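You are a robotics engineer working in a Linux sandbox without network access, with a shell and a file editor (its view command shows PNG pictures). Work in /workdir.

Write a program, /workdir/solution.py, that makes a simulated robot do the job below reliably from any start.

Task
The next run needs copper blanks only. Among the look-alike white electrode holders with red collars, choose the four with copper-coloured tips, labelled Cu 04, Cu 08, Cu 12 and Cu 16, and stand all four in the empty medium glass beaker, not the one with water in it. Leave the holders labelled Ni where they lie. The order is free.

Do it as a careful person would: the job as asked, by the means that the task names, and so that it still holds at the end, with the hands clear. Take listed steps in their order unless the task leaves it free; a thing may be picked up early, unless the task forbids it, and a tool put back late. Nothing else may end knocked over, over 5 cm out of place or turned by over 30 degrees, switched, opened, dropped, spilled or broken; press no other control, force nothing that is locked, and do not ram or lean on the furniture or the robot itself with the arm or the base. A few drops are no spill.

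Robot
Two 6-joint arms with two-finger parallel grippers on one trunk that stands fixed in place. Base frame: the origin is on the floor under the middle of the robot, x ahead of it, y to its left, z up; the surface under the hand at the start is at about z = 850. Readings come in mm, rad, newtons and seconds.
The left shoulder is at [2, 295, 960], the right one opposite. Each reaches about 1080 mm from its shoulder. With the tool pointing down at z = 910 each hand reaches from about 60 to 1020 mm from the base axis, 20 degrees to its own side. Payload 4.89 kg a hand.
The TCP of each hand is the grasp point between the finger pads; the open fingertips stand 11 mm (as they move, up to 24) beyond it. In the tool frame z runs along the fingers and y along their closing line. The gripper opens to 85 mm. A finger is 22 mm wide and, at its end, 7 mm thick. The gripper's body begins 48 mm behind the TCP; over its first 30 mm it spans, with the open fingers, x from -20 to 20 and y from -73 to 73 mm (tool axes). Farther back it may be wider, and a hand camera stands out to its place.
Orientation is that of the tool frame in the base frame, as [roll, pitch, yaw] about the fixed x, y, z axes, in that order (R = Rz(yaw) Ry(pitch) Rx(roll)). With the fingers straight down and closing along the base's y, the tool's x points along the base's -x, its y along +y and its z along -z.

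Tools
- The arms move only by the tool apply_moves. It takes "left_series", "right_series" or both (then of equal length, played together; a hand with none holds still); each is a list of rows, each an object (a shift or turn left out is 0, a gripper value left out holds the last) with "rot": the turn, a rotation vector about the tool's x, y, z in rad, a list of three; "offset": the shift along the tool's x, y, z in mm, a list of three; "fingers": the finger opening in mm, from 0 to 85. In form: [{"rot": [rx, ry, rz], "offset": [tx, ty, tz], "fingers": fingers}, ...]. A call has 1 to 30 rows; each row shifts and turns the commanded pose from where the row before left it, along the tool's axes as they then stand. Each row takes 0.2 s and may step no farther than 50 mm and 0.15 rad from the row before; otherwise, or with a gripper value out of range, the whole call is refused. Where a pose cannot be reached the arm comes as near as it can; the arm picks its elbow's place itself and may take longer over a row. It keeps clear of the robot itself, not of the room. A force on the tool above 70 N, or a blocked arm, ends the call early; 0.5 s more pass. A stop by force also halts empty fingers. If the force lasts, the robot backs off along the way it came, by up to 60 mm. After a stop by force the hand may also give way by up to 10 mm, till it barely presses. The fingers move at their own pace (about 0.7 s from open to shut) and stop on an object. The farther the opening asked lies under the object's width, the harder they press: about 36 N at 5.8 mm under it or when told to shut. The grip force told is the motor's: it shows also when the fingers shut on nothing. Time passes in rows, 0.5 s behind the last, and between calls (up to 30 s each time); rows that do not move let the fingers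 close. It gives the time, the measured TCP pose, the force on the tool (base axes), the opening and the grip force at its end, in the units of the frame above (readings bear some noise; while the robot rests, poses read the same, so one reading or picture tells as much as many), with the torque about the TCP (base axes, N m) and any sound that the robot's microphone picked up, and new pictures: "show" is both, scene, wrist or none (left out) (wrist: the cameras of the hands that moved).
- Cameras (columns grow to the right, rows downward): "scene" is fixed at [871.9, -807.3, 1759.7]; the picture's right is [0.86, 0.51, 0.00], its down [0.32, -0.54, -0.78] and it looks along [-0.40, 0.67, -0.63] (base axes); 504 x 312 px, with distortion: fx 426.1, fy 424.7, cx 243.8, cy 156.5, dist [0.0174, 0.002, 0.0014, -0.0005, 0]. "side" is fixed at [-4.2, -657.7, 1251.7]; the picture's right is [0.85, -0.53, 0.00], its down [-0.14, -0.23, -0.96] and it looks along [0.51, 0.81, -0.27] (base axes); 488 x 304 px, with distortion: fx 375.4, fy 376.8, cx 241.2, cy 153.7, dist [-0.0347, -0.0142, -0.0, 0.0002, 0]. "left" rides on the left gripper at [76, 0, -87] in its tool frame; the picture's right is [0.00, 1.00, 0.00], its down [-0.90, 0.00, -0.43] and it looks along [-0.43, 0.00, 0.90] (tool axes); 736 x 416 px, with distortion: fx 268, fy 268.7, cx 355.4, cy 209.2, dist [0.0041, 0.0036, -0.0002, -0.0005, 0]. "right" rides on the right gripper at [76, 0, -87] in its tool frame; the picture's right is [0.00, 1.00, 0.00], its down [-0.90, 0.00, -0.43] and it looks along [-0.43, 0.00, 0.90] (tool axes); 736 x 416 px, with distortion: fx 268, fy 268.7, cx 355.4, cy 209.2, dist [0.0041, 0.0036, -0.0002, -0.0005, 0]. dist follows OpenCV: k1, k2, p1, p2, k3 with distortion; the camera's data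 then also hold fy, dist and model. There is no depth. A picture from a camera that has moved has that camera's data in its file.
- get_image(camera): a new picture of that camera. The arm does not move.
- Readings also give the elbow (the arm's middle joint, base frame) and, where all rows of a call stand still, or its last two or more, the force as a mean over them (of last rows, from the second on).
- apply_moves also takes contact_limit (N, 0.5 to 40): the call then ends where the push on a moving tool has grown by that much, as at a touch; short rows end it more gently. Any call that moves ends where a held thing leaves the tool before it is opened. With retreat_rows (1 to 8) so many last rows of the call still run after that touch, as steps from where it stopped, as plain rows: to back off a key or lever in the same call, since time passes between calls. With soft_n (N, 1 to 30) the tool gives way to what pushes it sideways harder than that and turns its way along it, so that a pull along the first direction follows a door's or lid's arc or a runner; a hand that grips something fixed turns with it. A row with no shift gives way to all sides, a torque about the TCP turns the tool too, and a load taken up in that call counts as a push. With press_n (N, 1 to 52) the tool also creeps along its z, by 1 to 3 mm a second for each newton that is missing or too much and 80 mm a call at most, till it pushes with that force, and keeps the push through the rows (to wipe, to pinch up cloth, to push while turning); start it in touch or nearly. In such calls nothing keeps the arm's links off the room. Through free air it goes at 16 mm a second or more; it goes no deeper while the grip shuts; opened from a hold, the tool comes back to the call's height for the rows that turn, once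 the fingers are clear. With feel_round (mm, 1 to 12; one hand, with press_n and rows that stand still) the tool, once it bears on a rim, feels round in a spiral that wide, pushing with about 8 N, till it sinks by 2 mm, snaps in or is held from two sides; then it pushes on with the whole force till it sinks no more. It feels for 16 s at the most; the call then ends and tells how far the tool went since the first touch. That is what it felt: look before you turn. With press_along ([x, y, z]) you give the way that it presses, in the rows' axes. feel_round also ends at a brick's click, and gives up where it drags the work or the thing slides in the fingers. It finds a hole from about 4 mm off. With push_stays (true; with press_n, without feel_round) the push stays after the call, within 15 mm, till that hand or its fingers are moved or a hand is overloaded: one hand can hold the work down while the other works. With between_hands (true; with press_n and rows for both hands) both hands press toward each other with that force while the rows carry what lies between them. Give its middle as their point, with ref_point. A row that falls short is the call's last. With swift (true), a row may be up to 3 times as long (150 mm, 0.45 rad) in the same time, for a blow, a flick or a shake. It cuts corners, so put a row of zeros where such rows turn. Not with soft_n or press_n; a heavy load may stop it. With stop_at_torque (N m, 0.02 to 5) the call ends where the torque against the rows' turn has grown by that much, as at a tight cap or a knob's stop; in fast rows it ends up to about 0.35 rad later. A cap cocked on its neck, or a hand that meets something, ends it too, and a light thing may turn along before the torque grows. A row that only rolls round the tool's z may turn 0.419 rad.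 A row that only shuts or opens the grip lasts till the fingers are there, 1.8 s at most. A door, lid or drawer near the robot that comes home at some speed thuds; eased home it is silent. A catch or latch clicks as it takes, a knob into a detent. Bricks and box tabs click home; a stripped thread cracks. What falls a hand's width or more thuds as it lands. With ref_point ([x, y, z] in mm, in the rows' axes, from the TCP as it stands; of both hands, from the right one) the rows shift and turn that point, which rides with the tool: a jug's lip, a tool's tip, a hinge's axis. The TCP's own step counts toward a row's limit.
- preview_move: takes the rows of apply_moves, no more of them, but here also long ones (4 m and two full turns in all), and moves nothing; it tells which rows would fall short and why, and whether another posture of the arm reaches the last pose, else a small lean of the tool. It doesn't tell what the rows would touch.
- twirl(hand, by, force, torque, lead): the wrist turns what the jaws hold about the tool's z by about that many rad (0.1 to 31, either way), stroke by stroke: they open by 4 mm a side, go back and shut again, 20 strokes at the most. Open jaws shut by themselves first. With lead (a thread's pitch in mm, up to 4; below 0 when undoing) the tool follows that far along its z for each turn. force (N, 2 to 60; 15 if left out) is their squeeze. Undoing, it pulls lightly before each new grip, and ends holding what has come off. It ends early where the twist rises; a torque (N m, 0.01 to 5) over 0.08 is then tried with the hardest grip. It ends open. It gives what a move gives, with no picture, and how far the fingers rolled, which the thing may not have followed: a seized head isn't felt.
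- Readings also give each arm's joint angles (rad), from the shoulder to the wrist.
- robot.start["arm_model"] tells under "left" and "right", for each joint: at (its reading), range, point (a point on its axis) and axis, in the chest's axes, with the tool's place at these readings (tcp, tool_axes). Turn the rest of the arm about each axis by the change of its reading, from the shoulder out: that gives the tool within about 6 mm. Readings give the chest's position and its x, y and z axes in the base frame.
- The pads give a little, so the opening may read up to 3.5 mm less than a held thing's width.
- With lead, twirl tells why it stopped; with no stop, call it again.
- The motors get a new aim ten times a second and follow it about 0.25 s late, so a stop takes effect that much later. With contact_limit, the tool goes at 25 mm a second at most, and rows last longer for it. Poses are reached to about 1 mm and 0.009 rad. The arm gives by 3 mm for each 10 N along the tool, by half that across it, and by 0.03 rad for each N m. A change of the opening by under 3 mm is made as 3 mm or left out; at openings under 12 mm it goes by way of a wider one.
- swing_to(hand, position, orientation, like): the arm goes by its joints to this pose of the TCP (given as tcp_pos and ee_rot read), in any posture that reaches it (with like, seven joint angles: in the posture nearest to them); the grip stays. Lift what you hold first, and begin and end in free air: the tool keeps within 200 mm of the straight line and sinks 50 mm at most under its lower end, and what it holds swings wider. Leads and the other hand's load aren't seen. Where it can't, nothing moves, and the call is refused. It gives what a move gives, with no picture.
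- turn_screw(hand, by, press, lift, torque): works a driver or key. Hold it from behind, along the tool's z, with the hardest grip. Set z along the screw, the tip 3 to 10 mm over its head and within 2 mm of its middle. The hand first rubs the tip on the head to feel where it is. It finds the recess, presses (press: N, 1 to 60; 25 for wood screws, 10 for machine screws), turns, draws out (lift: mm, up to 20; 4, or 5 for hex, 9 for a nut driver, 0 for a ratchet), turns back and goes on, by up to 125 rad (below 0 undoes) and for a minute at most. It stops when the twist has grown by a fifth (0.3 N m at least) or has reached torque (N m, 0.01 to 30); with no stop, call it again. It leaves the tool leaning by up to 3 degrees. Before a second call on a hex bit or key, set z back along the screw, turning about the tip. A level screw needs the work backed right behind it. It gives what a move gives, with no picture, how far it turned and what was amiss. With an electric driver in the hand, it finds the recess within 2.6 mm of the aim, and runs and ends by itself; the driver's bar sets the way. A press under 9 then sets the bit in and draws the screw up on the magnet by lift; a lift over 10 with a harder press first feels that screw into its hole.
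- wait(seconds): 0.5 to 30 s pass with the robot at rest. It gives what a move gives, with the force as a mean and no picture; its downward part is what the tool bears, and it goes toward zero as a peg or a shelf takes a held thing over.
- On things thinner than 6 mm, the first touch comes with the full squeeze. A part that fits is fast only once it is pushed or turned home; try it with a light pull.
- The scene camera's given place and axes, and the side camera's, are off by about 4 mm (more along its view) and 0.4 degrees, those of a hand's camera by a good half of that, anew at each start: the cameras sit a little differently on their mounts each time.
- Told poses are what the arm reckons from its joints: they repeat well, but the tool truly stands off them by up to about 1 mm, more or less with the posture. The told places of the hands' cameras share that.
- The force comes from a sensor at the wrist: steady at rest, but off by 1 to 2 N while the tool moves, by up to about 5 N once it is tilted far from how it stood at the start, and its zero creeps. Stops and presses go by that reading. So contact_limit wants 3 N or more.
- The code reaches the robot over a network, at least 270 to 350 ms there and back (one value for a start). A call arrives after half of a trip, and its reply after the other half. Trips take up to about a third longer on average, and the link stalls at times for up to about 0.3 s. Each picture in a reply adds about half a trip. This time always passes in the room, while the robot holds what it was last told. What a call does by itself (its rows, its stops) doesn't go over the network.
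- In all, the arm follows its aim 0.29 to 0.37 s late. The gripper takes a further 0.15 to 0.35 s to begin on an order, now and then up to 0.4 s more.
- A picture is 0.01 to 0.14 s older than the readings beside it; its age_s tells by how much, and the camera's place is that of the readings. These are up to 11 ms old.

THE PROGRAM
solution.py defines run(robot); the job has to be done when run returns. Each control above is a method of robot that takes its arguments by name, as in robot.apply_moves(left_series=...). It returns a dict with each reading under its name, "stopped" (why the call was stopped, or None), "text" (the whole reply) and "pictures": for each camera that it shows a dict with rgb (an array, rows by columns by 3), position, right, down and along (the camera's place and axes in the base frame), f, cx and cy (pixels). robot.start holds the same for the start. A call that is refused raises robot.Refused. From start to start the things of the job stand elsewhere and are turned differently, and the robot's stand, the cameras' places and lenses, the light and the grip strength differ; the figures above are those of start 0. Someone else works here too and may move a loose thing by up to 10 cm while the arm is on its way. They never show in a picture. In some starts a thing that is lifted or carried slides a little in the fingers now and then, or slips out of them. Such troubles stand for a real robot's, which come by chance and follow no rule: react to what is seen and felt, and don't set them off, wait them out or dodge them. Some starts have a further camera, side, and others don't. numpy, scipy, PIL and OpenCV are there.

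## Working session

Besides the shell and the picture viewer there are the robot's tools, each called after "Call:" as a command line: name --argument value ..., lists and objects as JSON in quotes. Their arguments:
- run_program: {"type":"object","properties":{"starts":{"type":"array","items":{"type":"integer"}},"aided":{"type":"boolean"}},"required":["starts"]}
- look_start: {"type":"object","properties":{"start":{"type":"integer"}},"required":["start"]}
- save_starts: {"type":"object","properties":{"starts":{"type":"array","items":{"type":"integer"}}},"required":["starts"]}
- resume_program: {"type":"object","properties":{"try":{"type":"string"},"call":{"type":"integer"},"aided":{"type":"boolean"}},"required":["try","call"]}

Start 0 reads:
time: 0.0
left_tcp_pos: [365.6, 130.0, 1255.3]
left_ee_rot: [3.141, 0.0, 3.141]
left_force: [0.0, 0.0, 0.0]
left_wrist_torque: [0.0, 0.0, 0.0]
left_grip_width: 85.3
left_gripper_force: 0.1
left_joint angles: [0.435, -0.175, 0.0, 1.438, 1.262, 1.571, 0.435]
left_elbow: [-10.0, 445.0, 1377.9]
right_tcp_pos: [451.1, -144.6, 1243.4]
right_ee_rot: [3.14, 0.0, 3.14]
right_force: [0.0, 0.0, 0.0]
right_wrist_torque: [0.0, 0.0, 0.0]
right_grip_width: 85.3
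right_gripper_force: 0.0
right_joint angles: [0.328, -0.047, 0.0, 1.356, 1.311, 1.569, 0.33]
right_elbow: [39.3, -420.0, 1385.1]
chest position: [-0.1, -0.1, 960.0]
chest axes: [[1.0, -0.0002, 0.0], [0.0002, 1.0, 0.0], [0.0, 0.0, 1.0]]
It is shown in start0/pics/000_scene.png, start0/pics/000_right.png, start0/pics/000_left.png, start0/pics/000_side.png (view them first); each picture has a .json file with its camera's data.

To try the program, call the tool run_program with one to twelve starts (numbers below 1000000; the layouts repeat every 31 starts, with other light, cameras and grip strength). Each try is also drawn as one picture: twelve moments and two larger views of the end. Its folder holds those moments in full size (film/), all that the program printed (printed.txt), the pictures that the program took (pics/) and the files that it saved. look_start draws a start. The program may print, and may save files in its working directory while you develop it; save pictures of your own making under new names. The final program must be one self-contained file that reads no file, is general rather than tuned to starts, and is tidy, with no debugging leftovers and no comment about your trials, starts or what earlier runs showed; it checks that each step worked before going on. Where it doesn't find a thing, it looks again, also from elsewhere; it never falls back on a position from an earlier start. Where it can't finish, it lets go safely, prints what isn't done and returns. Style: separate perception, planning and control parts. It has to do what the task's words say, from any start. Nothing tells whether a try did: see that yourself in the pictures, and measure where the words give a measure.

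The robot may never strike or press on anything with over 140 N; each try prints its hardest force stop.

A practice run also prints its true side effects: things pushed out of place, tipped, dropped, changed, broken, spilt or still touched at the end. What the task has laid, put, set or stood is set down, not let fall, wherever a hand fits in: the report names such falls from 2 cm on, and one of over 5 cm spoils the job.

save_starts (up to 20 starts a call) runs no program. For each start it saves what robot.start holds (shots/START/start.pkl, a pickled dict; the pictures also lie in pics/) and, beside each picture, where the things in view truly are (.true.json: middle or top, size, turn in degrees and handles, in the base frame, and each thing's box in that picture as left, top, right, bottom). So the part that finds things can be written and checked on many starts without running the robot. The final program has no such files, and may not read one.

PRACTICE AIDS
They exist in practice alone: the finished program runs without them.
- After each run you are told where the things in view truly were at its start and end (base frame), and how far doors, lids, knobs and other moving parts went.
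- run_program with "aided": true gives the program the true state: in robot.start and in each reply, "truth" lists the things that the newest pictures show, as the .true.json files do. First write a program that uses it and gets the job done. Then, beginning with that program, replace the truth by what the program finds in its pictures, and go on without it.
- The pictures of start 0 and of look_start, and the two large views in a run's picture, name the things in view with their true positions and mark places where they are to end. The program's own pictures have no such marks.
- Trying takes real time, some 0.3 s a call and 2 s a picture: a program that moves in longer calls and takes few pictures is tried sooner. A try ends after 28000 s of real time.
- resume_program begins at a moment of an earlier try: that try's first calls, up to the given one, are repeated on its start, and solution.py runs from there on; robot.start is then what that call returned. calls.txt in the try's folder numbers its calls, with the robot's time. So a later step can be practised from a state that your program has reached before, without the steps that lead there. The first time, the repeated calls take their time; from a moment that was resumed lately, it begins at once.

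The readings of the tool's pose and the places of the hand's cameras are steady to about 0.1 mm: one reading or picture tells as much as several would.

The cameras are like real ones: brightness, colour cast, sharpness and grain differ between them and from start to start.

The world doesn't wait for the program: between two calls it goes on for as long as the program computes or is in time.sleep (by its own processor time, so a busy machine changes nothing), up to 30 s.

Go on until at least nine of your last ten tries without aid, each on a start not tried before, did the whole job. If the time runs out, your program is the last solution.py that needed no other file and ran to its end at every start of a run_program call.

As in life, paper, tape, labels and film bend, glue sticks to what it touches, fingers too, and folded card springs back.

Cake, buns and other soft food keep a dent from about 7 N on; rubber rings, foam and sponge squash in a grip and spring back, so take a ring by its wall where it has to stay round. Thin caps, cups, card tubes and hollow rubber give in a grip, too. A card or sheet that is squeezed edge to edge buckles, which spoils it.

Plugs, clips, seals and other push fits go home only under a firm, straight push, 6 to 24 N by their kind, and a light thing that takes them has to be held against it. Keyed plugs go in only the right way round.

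```bash
cd /workdir; ls -laR . | head -50; for f in start0/pics/*.json; do echo $f; cat $f; echo; done; nproc; free -g; python3 -c "import cv2, scipy, numpy; print(cv2.__version__, scipy.__version__, numpy.__version__)"; pip list 2>/dev/null
```

```text
.:
total 16
drwxr-xr-x  4 agent agent 4096 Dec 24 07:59 .
drwxr-xr-x 22 root  root  4096 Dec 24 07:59 ..
drwxr-xr-x  2 agent agent 4096 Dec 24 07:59 pics
drwxr-xr-x  3 agent agent 4096 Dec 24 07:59 start0

./pics:
total 8
drwxr-xr-x 2 agent agent 4096 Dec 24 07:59 .
drwxr-xr-x 4 agent agent 4096 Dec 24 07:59 ..

./start0:
total 12
drwxr-xr-x 3 agent agent 4096 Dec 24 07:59 .
drwxr-xr-x 4 agent agent 4096 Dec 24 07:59 ..
drwxr-xr-x 2 agent agent 4096 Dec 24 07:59 pics

./start0/pics:
total 1420
drwxr-xr-x 2 agent agent   4096 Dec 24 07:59 .
drwxr-xr-x 3 agent agent   4096 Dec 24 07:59 ..
-rw-r--r-- 1 agent agent    269 Jan  1  1970 000_left.json
-rw-r--r-- 1 agent agent 468559 Jan  1  1970 000_left.png
-rw-r--r-- 1 agent agent    272 Jan  1  1970 000_right.json
-rw-r--r-- 1 agent agent 495752 Jan  1  1970 000_right.png
-rw-r--r-- 1 agent agent    272 Jan  1  1970 000_scene.json
-rw-r--r-- 1 agent agent 241772 Jan  1  1970 000_scene.png
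-rw-r--r-- 1 agent agent    272 Jan  1  1970 000_side.json
-rw-r--r-- 1 agent agent 211550 Jan  1  1970 000_side.png
start0/pics/000_left.json
{"position": [290.6, 129.6, 1341.7], "right": [0.0013, 1.0, 0.003], "down": [0.903, -0.0025, 0.4297], "along": [0.4297, 0.0021, -0.903], "f": 268.0, "cx": 355.4, "cy": 209.2, "fy": 268.7, "dist": [0.0041, 0.0036, -0.0002, -0.0005, 0], "model": "radial", "age_s": 0.107}
start0/pics/000_right.json
{"position": [375.0, -144.3, 1330.1], "right": [0.0025, 1.0, 0.0045], "down": [0.9029, -0.0041, 0.4299], "along": [0.4299, 0.003, -0.9029], "f": 268.0, "cx": 355.4, "cy": 209.2, "fy": 268.7, "dist": [0.0041, 0.0036, -0.0002, -0.0005, 0], "model": "radial", "age_s": 0.087}
start0/pics/000_scene.json
{"position": [871.9, -807.3, 1759.7], "right": [0.8616, 0.5076, 0.0], "down": [0.3183, -0.5404, -0.7789], "along": [-0.3953, 0.6711, -0.6272], "f": 426.1, "cx": 243.8, "cy": 156.5, "fy": 424.7, "dist": [0.0174, 0.002, 0.0014, -0.0005, 0], "model": "radial", "age_s": 0.09}
start0/pics/000_side.json
{"position": [-4.2, -657.7, 1251.7], "right": [0.8452, -0.5344, 0.0], "down": [-0.1439, -0.2276, -0.9631], "along": [0.5147, 0.814, -0.2693], "f": 375.4, "cx": 241.2, "cy": 153.7, "fy": 376.8, "dist": [-0.0347, -0.0142, -0.0, 0.0002, 0], "model": "radial", "age_s": 0.085}
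2
               total        used        free      shared  buff/cache   available
Mem:               3           0           3           0           0           3
Swap:              0           0           0
4.12.0 1.16.1 2.3.5
```

View /workdir/start0/pics/000_scene.png

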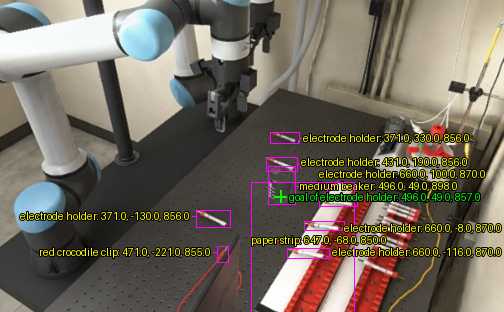

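View /workdir/start0/pics/000_right.png

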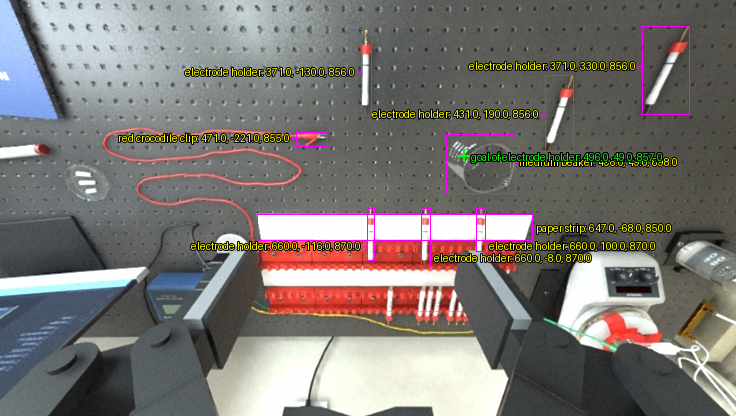

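View /workdir/start0/pics/000_left.png

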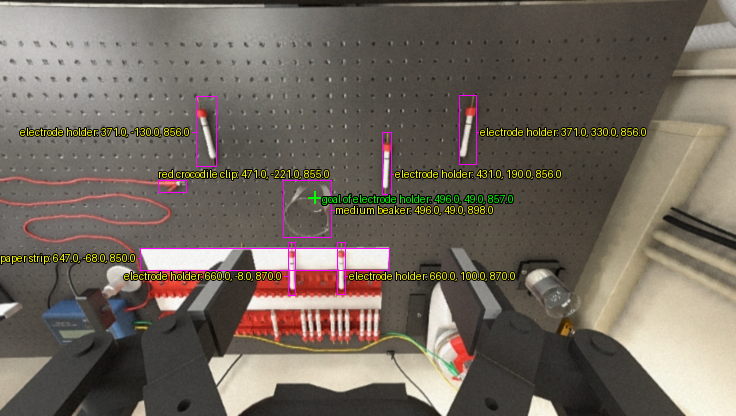

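View /workdir/start0/pics/000_side.png

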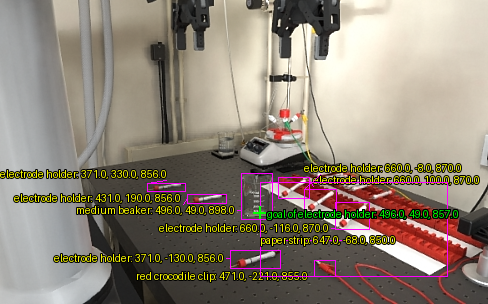

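Call:
save_starts --starts '[0,1,2,3,4,5,6,7,8,9,10,11,12,13,14,15,16,17,18,19]'

```text
shots/0: start.pkl, pics/000_scene.true.json, pics/000_right.true.json, pics/000_left.true.json, pics/000_side.true.json
shots/1: start.pkl, pics/000_scene.true.json, pics/000_right.true.json, pics/000_left.true.json, pics/000_side.true.json
shots/2: start.pkl, pics/000_scene.true.json, pics/000_right.true.json, pics/000_left.true.json, pics/000_side.true.json
shots/3: start.pkl, pics/000_scene.true.json, pics/000_right.true.json, pics/000_left.true.json, pics/000_side.true.json
shots/4: start.pkl, pics/000_scene.true.json, pics/000_right.true.json, pics/000_left.true.json, pics/000_side.true.json
shots/5: start.pkl, pics/000_scene.true.json, pics/000_right.true.json, pics/000_left.true.json, pics/000_side.true.json
shots/6: start.pkl, pics/000_scene.true.json, pics/000_right.true.json, pics/000_left.true.json, pics/000_side.true.json
shots/7: start.pkl, pics/000_scene.true.json, pics/000_right.true.json, pics/000_left.true.json, pics/000_side.true.json
shots/8: start.pkl, pics/000_scene.true.json, pics/000_right.true.json, pics/000_left.true.json, pics/000_side.true.json
shots/9: start.pkl, pics/000_scene.true.json, pics/000_right.true.json, pics/000_left.true.json, pics/000_side.true.json
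shots/10: start.pkl, pics/000_scene.true.json, pics/000_right.true.json, pics/000_left.true.json, pics/000_side.true.json
shots/11: start.pkl, pics/000_scene.true.json, pics/000_right.true.json, pics/000_left.true.json, pics/000_side.true.json
shots/12: start.pkl, pics/000_scene.true.json, pics/000_right.true.json, pics/000_left.true.json, pics/000_side.true.json
shots/13: start.pkl, pics/000_scene.true.json, pics/000_right.true.json, pics/000_left.true.json, pics/000_side.true.json
shots/14: start.pkl, pics/000_scene.true.json, pics/000_right.true.json, pics/000_left.true.json, pics/000_side.true.json
shots/15: start.pkl, pics/000_scene.true.json, pics/000_right.true.json, pics/000_left.true.json, pics/000_side.true.json
shots/16: start.pkl, pics/000_scene.true.json, pics/000_right.true.json, pics/000_left.true.json, pics/000_side.true.json
shots/17: start.pkl, pics/000_scene.true.json, pics/000_right.true.json, pics/000_left.true.json, pics/000_side.true.json
shots/18: start.pkl, pics/000_scene.true.json, pics/000_right.true.json, pics/000_left.true.json, pics/000_side.true.json
shots/19: start.pkl, pics/000_scene.true.json, pics/000_right.true.json, pics/000_left.true.json, pics/000_side.true.json
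```

```bash
cd /workdir; ls -R shots/0; cat shots/0/pics/000_right.true.json; echo; cat shots/0/pics/000_scene.true.json; python3 -c "
import pickle
d=pickle.load(open('shots/0/start.pkl','rb'))
for k,v in d.items():
    if k!='pictures': print(k,v)
for k,v in d['pictures'].items():
    print(k,{a:(b if a!='rgb' else b.shape) for a,b in v.items()})
"
```

```text
shots/0:
pics
start.pkl

shots/0/pics:
000_left.json
000_left.png
000_left.true.json
000_right.json
000_right.png
000_right.true.json
000_scene.json
000_scene.png
000_scene.true.json
000_side.json
000_side.png
000_side.true.json
{"time_s": 0.0, "things": [{"name": "electrode holder", "centre": [431.0, 190.0, 856.0], "size": [15.0, 15.0, 118.0], "yaw": -90.0, "tilt": 88, "foot_top_z": [847.0, 866.0], "box": [545, 75, 573, 151]}, {"name": "medium beaker", "centre": [496.0, 49.0, 898.0], "size": [74.0, 72.0, 96.0], "yaw": 55.0, "tilt": 0, "foot_top_z": [850.0, 946.0], "box": [446, 134, 515, 193]}, {"name": "electrode holder", "centre": [371.0, -130.0, 856.0], "size": [15.0, 15.0, 118.0], "yaw": -90.0, "tilt": 88, "foot_top_z": [847.0, 866.0], "box": [361, 29, 371, 115]}, {"name": "electrode holder", "centre": [660.0, 100.0, 870.0], "size": [15.0, 15.0, 118.0], "yaw": -90.0, "tilt": 109, "foot_top_z": [844.0, 896.0], "box": [476, 208, 485, 251]}, {"name": "electrode holder", "centre": [660.0, -116.0, 870.0], "size": [15.0, 15.0, 118.0], "yaw": -90.0, "tilt": 108, "foot_top_z": [844.0, 895.0], "box": [367, 208, 374, 260]}, {"name": "red crocodile clip", "centre": [471.0, -221.0, 855.0], "size": [23.0, 11.0, 52.0], "yaw": 0.0, "tilt": 90, "foot_top_z": [850.0, 861.0], "box": [296, 132, 327, 146]}, {"name": "paper strip", "centre": [647.0, -68.0, 850.0], "corners": [[676.0, -341.0, 850.0], [677.0, 204.0, 850.0], [619.0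, 204.0, 850.0], [618.0, -341.0, 850.0]], "top_z": 851.0, "own_corners": [[619.0, 204.0, 850.0], [618.0, -341.0, 850.0], [676.0, -341.0, 850.0], [677.0, 204.0, 850.0]], "lies_open": 1.0, "box": [257, 214, 532, 240]}, {"name": "electrode holder", "centre": [371.0, 330.0, 856.0], "size": [15.0, 15.0, 118.0], "yaw": -90.0, "tilt": 88, "foot_top_z": [847.0, 866.0], "box": [642, 26, 689, 114]}, {"name": "electrode holder", "centre": [660.0, -8.0, 870.0], "size": [15.0, 15.0, 118.0], "yaw": -90.0, "tilt": 109, "foot_top_z": [844.0, 896.0], "box": [421, 208, 430, 267]}]}
{"time_s": 0.0, "things": [{"name": "electrode holder", "centre": [431.0, 190.0, 856.0], "size": [15.0, 15.0, 118.0], "yaw": -90.0, "tilt": 88, "foot_top_z": [847.0, 866.0], "box": [266, 157, 297, 171]}, {"name": "medium beaker", "centre": [496.0, 49.0, 898.0], "size": [74.0, 72.0, 96.0], "yaw": 55.0, "tilt": 0, "foot_top_z": [850.0, 946.0], "box": [268, 166, 295, 204]}, {"name": "electrode holder", "centre": [371.0, -130.0, 856.0], "size": [15.0, 15.0, 118.0], "yaw": -90.0, "tilt": 88, "foot_top_z": [847.0, 866.0], "box": [196, 210, 230, 227]}, {"name": "electrode holder", "centre": [660.0, 100.0, 870.0], "size": [15.0, 15.0, 118.0], "yaw": -90.0, "tilt": 109, "foot_top_z": [844.0, 896.0], "box": [319, 198, 357, 206]}, {"name": "electrode holder", "centre": [660.0, -116.0, 870.0], "size": [15.0, 15.0, 118.0], "yaw": -90.0, "tilt": 108, "foot_top_z": [844.0, 895.0], "box": [287, 248, 329, 258]}, {"name": "red crocodile clip", "centre": [471.0, -221.0, 855.0], "size": [23.0, 11.0, 52.0], "yaw": 0.0, "tilt": 90, "foot_top_z": [850.0, 861.0], "box": [217, 246, 228, 262]}, {"name": "paper strip", "centre": [647.0, -68.0, 850.0], "corners": [[676.0, -341.0, 850.0], [677.0, 204.0, 850.0], [619.0, 204.0, 850.0], [618.0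, -341.0, 850.0]], "top_z": 851.0, "own_corners": [[619.0, 204.0, 850.0], [618.0, -341.0, 850.0], [676.0, -341.0, 850.0], [677.0, 204.0, 850.0]], "lies_open": 1.0, "box": [251, 182, 354, 318]}, {"name": "electrode holder", "centre": [371.0, 330.0, 856.0], "size": [15.0, 15.0, 118.0], "yaw": -90.0, "tilt": 88, "foot_top_z": [847.0, 866.0], "box": [270, 132, 299, 143]}, {"name": "electrode holder", "centre": [660.0, -8.0, 870.0], "size": [15.0, 15.0, 118.0], "yaw": -90.0, "tilt": 109, "foot_top_z": [844.0, 896.0], "box": [304, 221, 344, 230]}]}stopped None
text time: 0.0
left_tcp_pos: [365.6, 130.0, 1255.3]
left_ee_rot: [3.141, 0.0, 3.141]
left_force: [0.0, 0.0, 0.0]
left_wrist_torque: [0.0, 0.0, 0.0]
left_grip_width: 85.3
left_gripper_force: 0.1
left_joint angles: [0.435, -0.175, 0.0, 1.438, 1.262, 1.571, 0.435]
left_elbow: [-10.0, 445.0, 1377.9]
right_tcp_pos: [451.1, -144.6, 1243.4]
right_ee_rot: [3.14, 0.0, 3.14]
right_force: [0.0, 0.0, 0.0]
right_wrist_torque: [0.0, 0.0, 0.0]
right_grip_width: 85.3
right_gripper_force: 0.0
right_joint angles: [0.328, -0.047, 0.0, 1.356, 1.311, 1.569, 0.33]
right_elbow: [39.3, -420.0, 1385.1]
chest position: [-0.1, -0.1, 960.0]
chest axes: [[1.0, -0.0002, 0.0], [0.0002, 1.0, 0.0], [0.0, 0.0, 1.0]]
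time 0.0
left_tcp_pos [365.6, 130.0, 1255.3]
left_ee_rot [3.141, 0.0, 3.141]
left_force [0.0, 0.0, 0.0]
left_wrist_torque [0.0, 0.0, 0.0]
left_grip_width 85.3
left_gripper_force 0.1
left_joint angles [0.435, -0.175, 0.0, 1.438, 1.262, 1.571, 0.435]
left_elbow [-10.0, 445.0, 1377.9]
right_tcp_pos [451.1, -144.6, 1243.4]
right_ee_rot [3.14, 0.0, 3.14]
right_force [0.0, 0.0, 0.0]
right_wrist_torque [0.0, 0.0, 0.0]
right_grip_width 85.3
right_gripper_force 0.0
right_joint angles [0.328, -0.047, 0.0, 1.356, 1.311, 1.569, 0.33]
right_elbow [39.3, -420.0, 1385.1]
chest position [-0.1, -0.1, 960.0]
chest axes [[1.0, -0.0002, 0.0], [0.0002, 1.0, 0.0], [0.0, 0.0, 1.0]]
arm_model {'left': {'at': [0.43529, -0.17541, 0.0, 1.43798, 1.26222, 1.57062, 0.43529], 'range': [[-2.96706, 2.96706], [-1.65806, 1.95477], [0.0, 0.0], [0.03491, 2.86234], [-1.15192, 4.76475], [-2.96706, 2.96706], [-3.05433, 3.05433]], 'point': [[60.0, 420.0, 0.0], [1.8, 294.9, 0.0], [1.8, 294.9, 0.0], [-10.2, 444.9, 418.5], [328.6, 287.4, 537.4], [275.0, 172.3, 537.4], [365.6, 130.1, 437.3]], 'axis': [[0.0, 0.0, -1.0], [0.4216, 0.9068, 0.0], [0.0, 0.0, 0.0], [0.4216, 0.9068, 0.0], [-0.4216, -0.9068, 0.0], [0.9068, -0.4216, -0.0004], [0.0004, 0.0, 1.0]], 'slides': [False, False, False, False, False, False, False], 'tcp': [365.6, 130.1, 295.3], 'tool_axes': [[-1.0, -0.0001, 0.0004], [-0.0001, 1.0, 0.0], [-0.0004, 0.0, -1.0]]}, 'right': {'at': [0.32865, -0.0466, 0.0, 1.35664, 1.31057, 1.56905, 0.32969], 'range': [[-2.96706, 2.96706], [-1.65806, 1.95477], [0.0, 0.0], [0.03491, 2.86234], [-1.15192, 4.76475], [-2.96706, 2.96706], [-3.05433, 3.05433]], 'point': [[60.0, -420.0, 0.0], [15.5, -289.4, 0.0], [15.5, -289.4, 0.0], [39.0, -419.8, 424.5], [397.5, -297.5, 525.5], [356.5, -177.3, 525.5], [451.1, -144.8, 425.6]], 'axis':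 [[0.0, 0.0, 1.0], [-0.3228, 0.9465, 0.0], [0.0, 0.0, 0.0], [-0.3228, 0.9465, 0.0], [0.3228, -0.9465, 0.0], [-0.9465, -0.3228, -0.0004], [-0.0002, 0.0018, -1.0]], 'slides': [False, False, False, False, False, False, False], 'tcp': [451.1, -144.6, 283.5], 'tool_axes': [[-1.0, 0.0009, 0.0002], [0.0009, 1.0, 0.0018], [-0.0002, 0.0018, -1.0]]}}
scene {'position': array([ 871.9, -807.3, 1759.7]), 'right': array([0.8616, 0.5076, 0.    ]), 'down': array([ 0.3183, -0.5404, -0.7789]), 'along': array([-0.3953,  0.6711, -0.6272]), 'f': 426.1, 'cx': 243.8, 'cy': 156.5, 'fy': 424.7, 'dist': array([ 0.0174,  0.002 ,  0.0014, -0.0005,  0.    ]), 'model': 'radial', 'age_s': 0.09, 'rgb': (312, 504, 3)}
right {'position': array([ 375. , -144.3, 1330.1]), 'right': array([0.0025, 1.    , 0.0045]), 'down': array([ 0.9029, -0.0041,  0.4299]), 'along': array([ 0.4299,  0.003 , -0.9029]), 'f': 268.0, 'cx': 355.4, 'cy': 209.2, 'fy': 268.7, 'dist': array([ 0.0041,  0.0036, -0.0002, -0.0005,  0.    ]), 'model': 'radial', 'age_s': 0.087, 'rgb': (416, 736, 3)}
left {'position': array([ 290.6,  129.6, 1341.7]), 'right': array([0.0013, 1.    , 0.003 ]), 'down': array([ 0.903 , -0.0025,  0.4297]), 'along': array([ 0.4297,  0.0021, -0.903 ]), 'f': 268.0, 'cx': 355.4, 'cy': 209.2, 'fy': 268.7, 'dist': array([ 0.0041,  0.0036, -0.0002, -0.0005,  0.    ]), 'model': 'radial', 'age_s': 0.107, 'rgb': (416, 736, 3)}
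side {'position': array([  -4.2, -657.7, 1251.7]), 'right': array([ 0.8452, -0.5344,  0.    ]), 'down': array([-0.1439, -0.2276, -0.9631]), 'along': array([ 0.5147,  0.814 , -0.2693]), 'f': 375.4, 'cx': 241.2, 'cy': 153.7, 'fy': 376.8, 'dist': array([-0.0347, -0.0142, -0.    ,  0.0002,  0.    ]), 'model': 'radial', 'age_s': 0.085, 'rgb': (304, 488, 3)}
```

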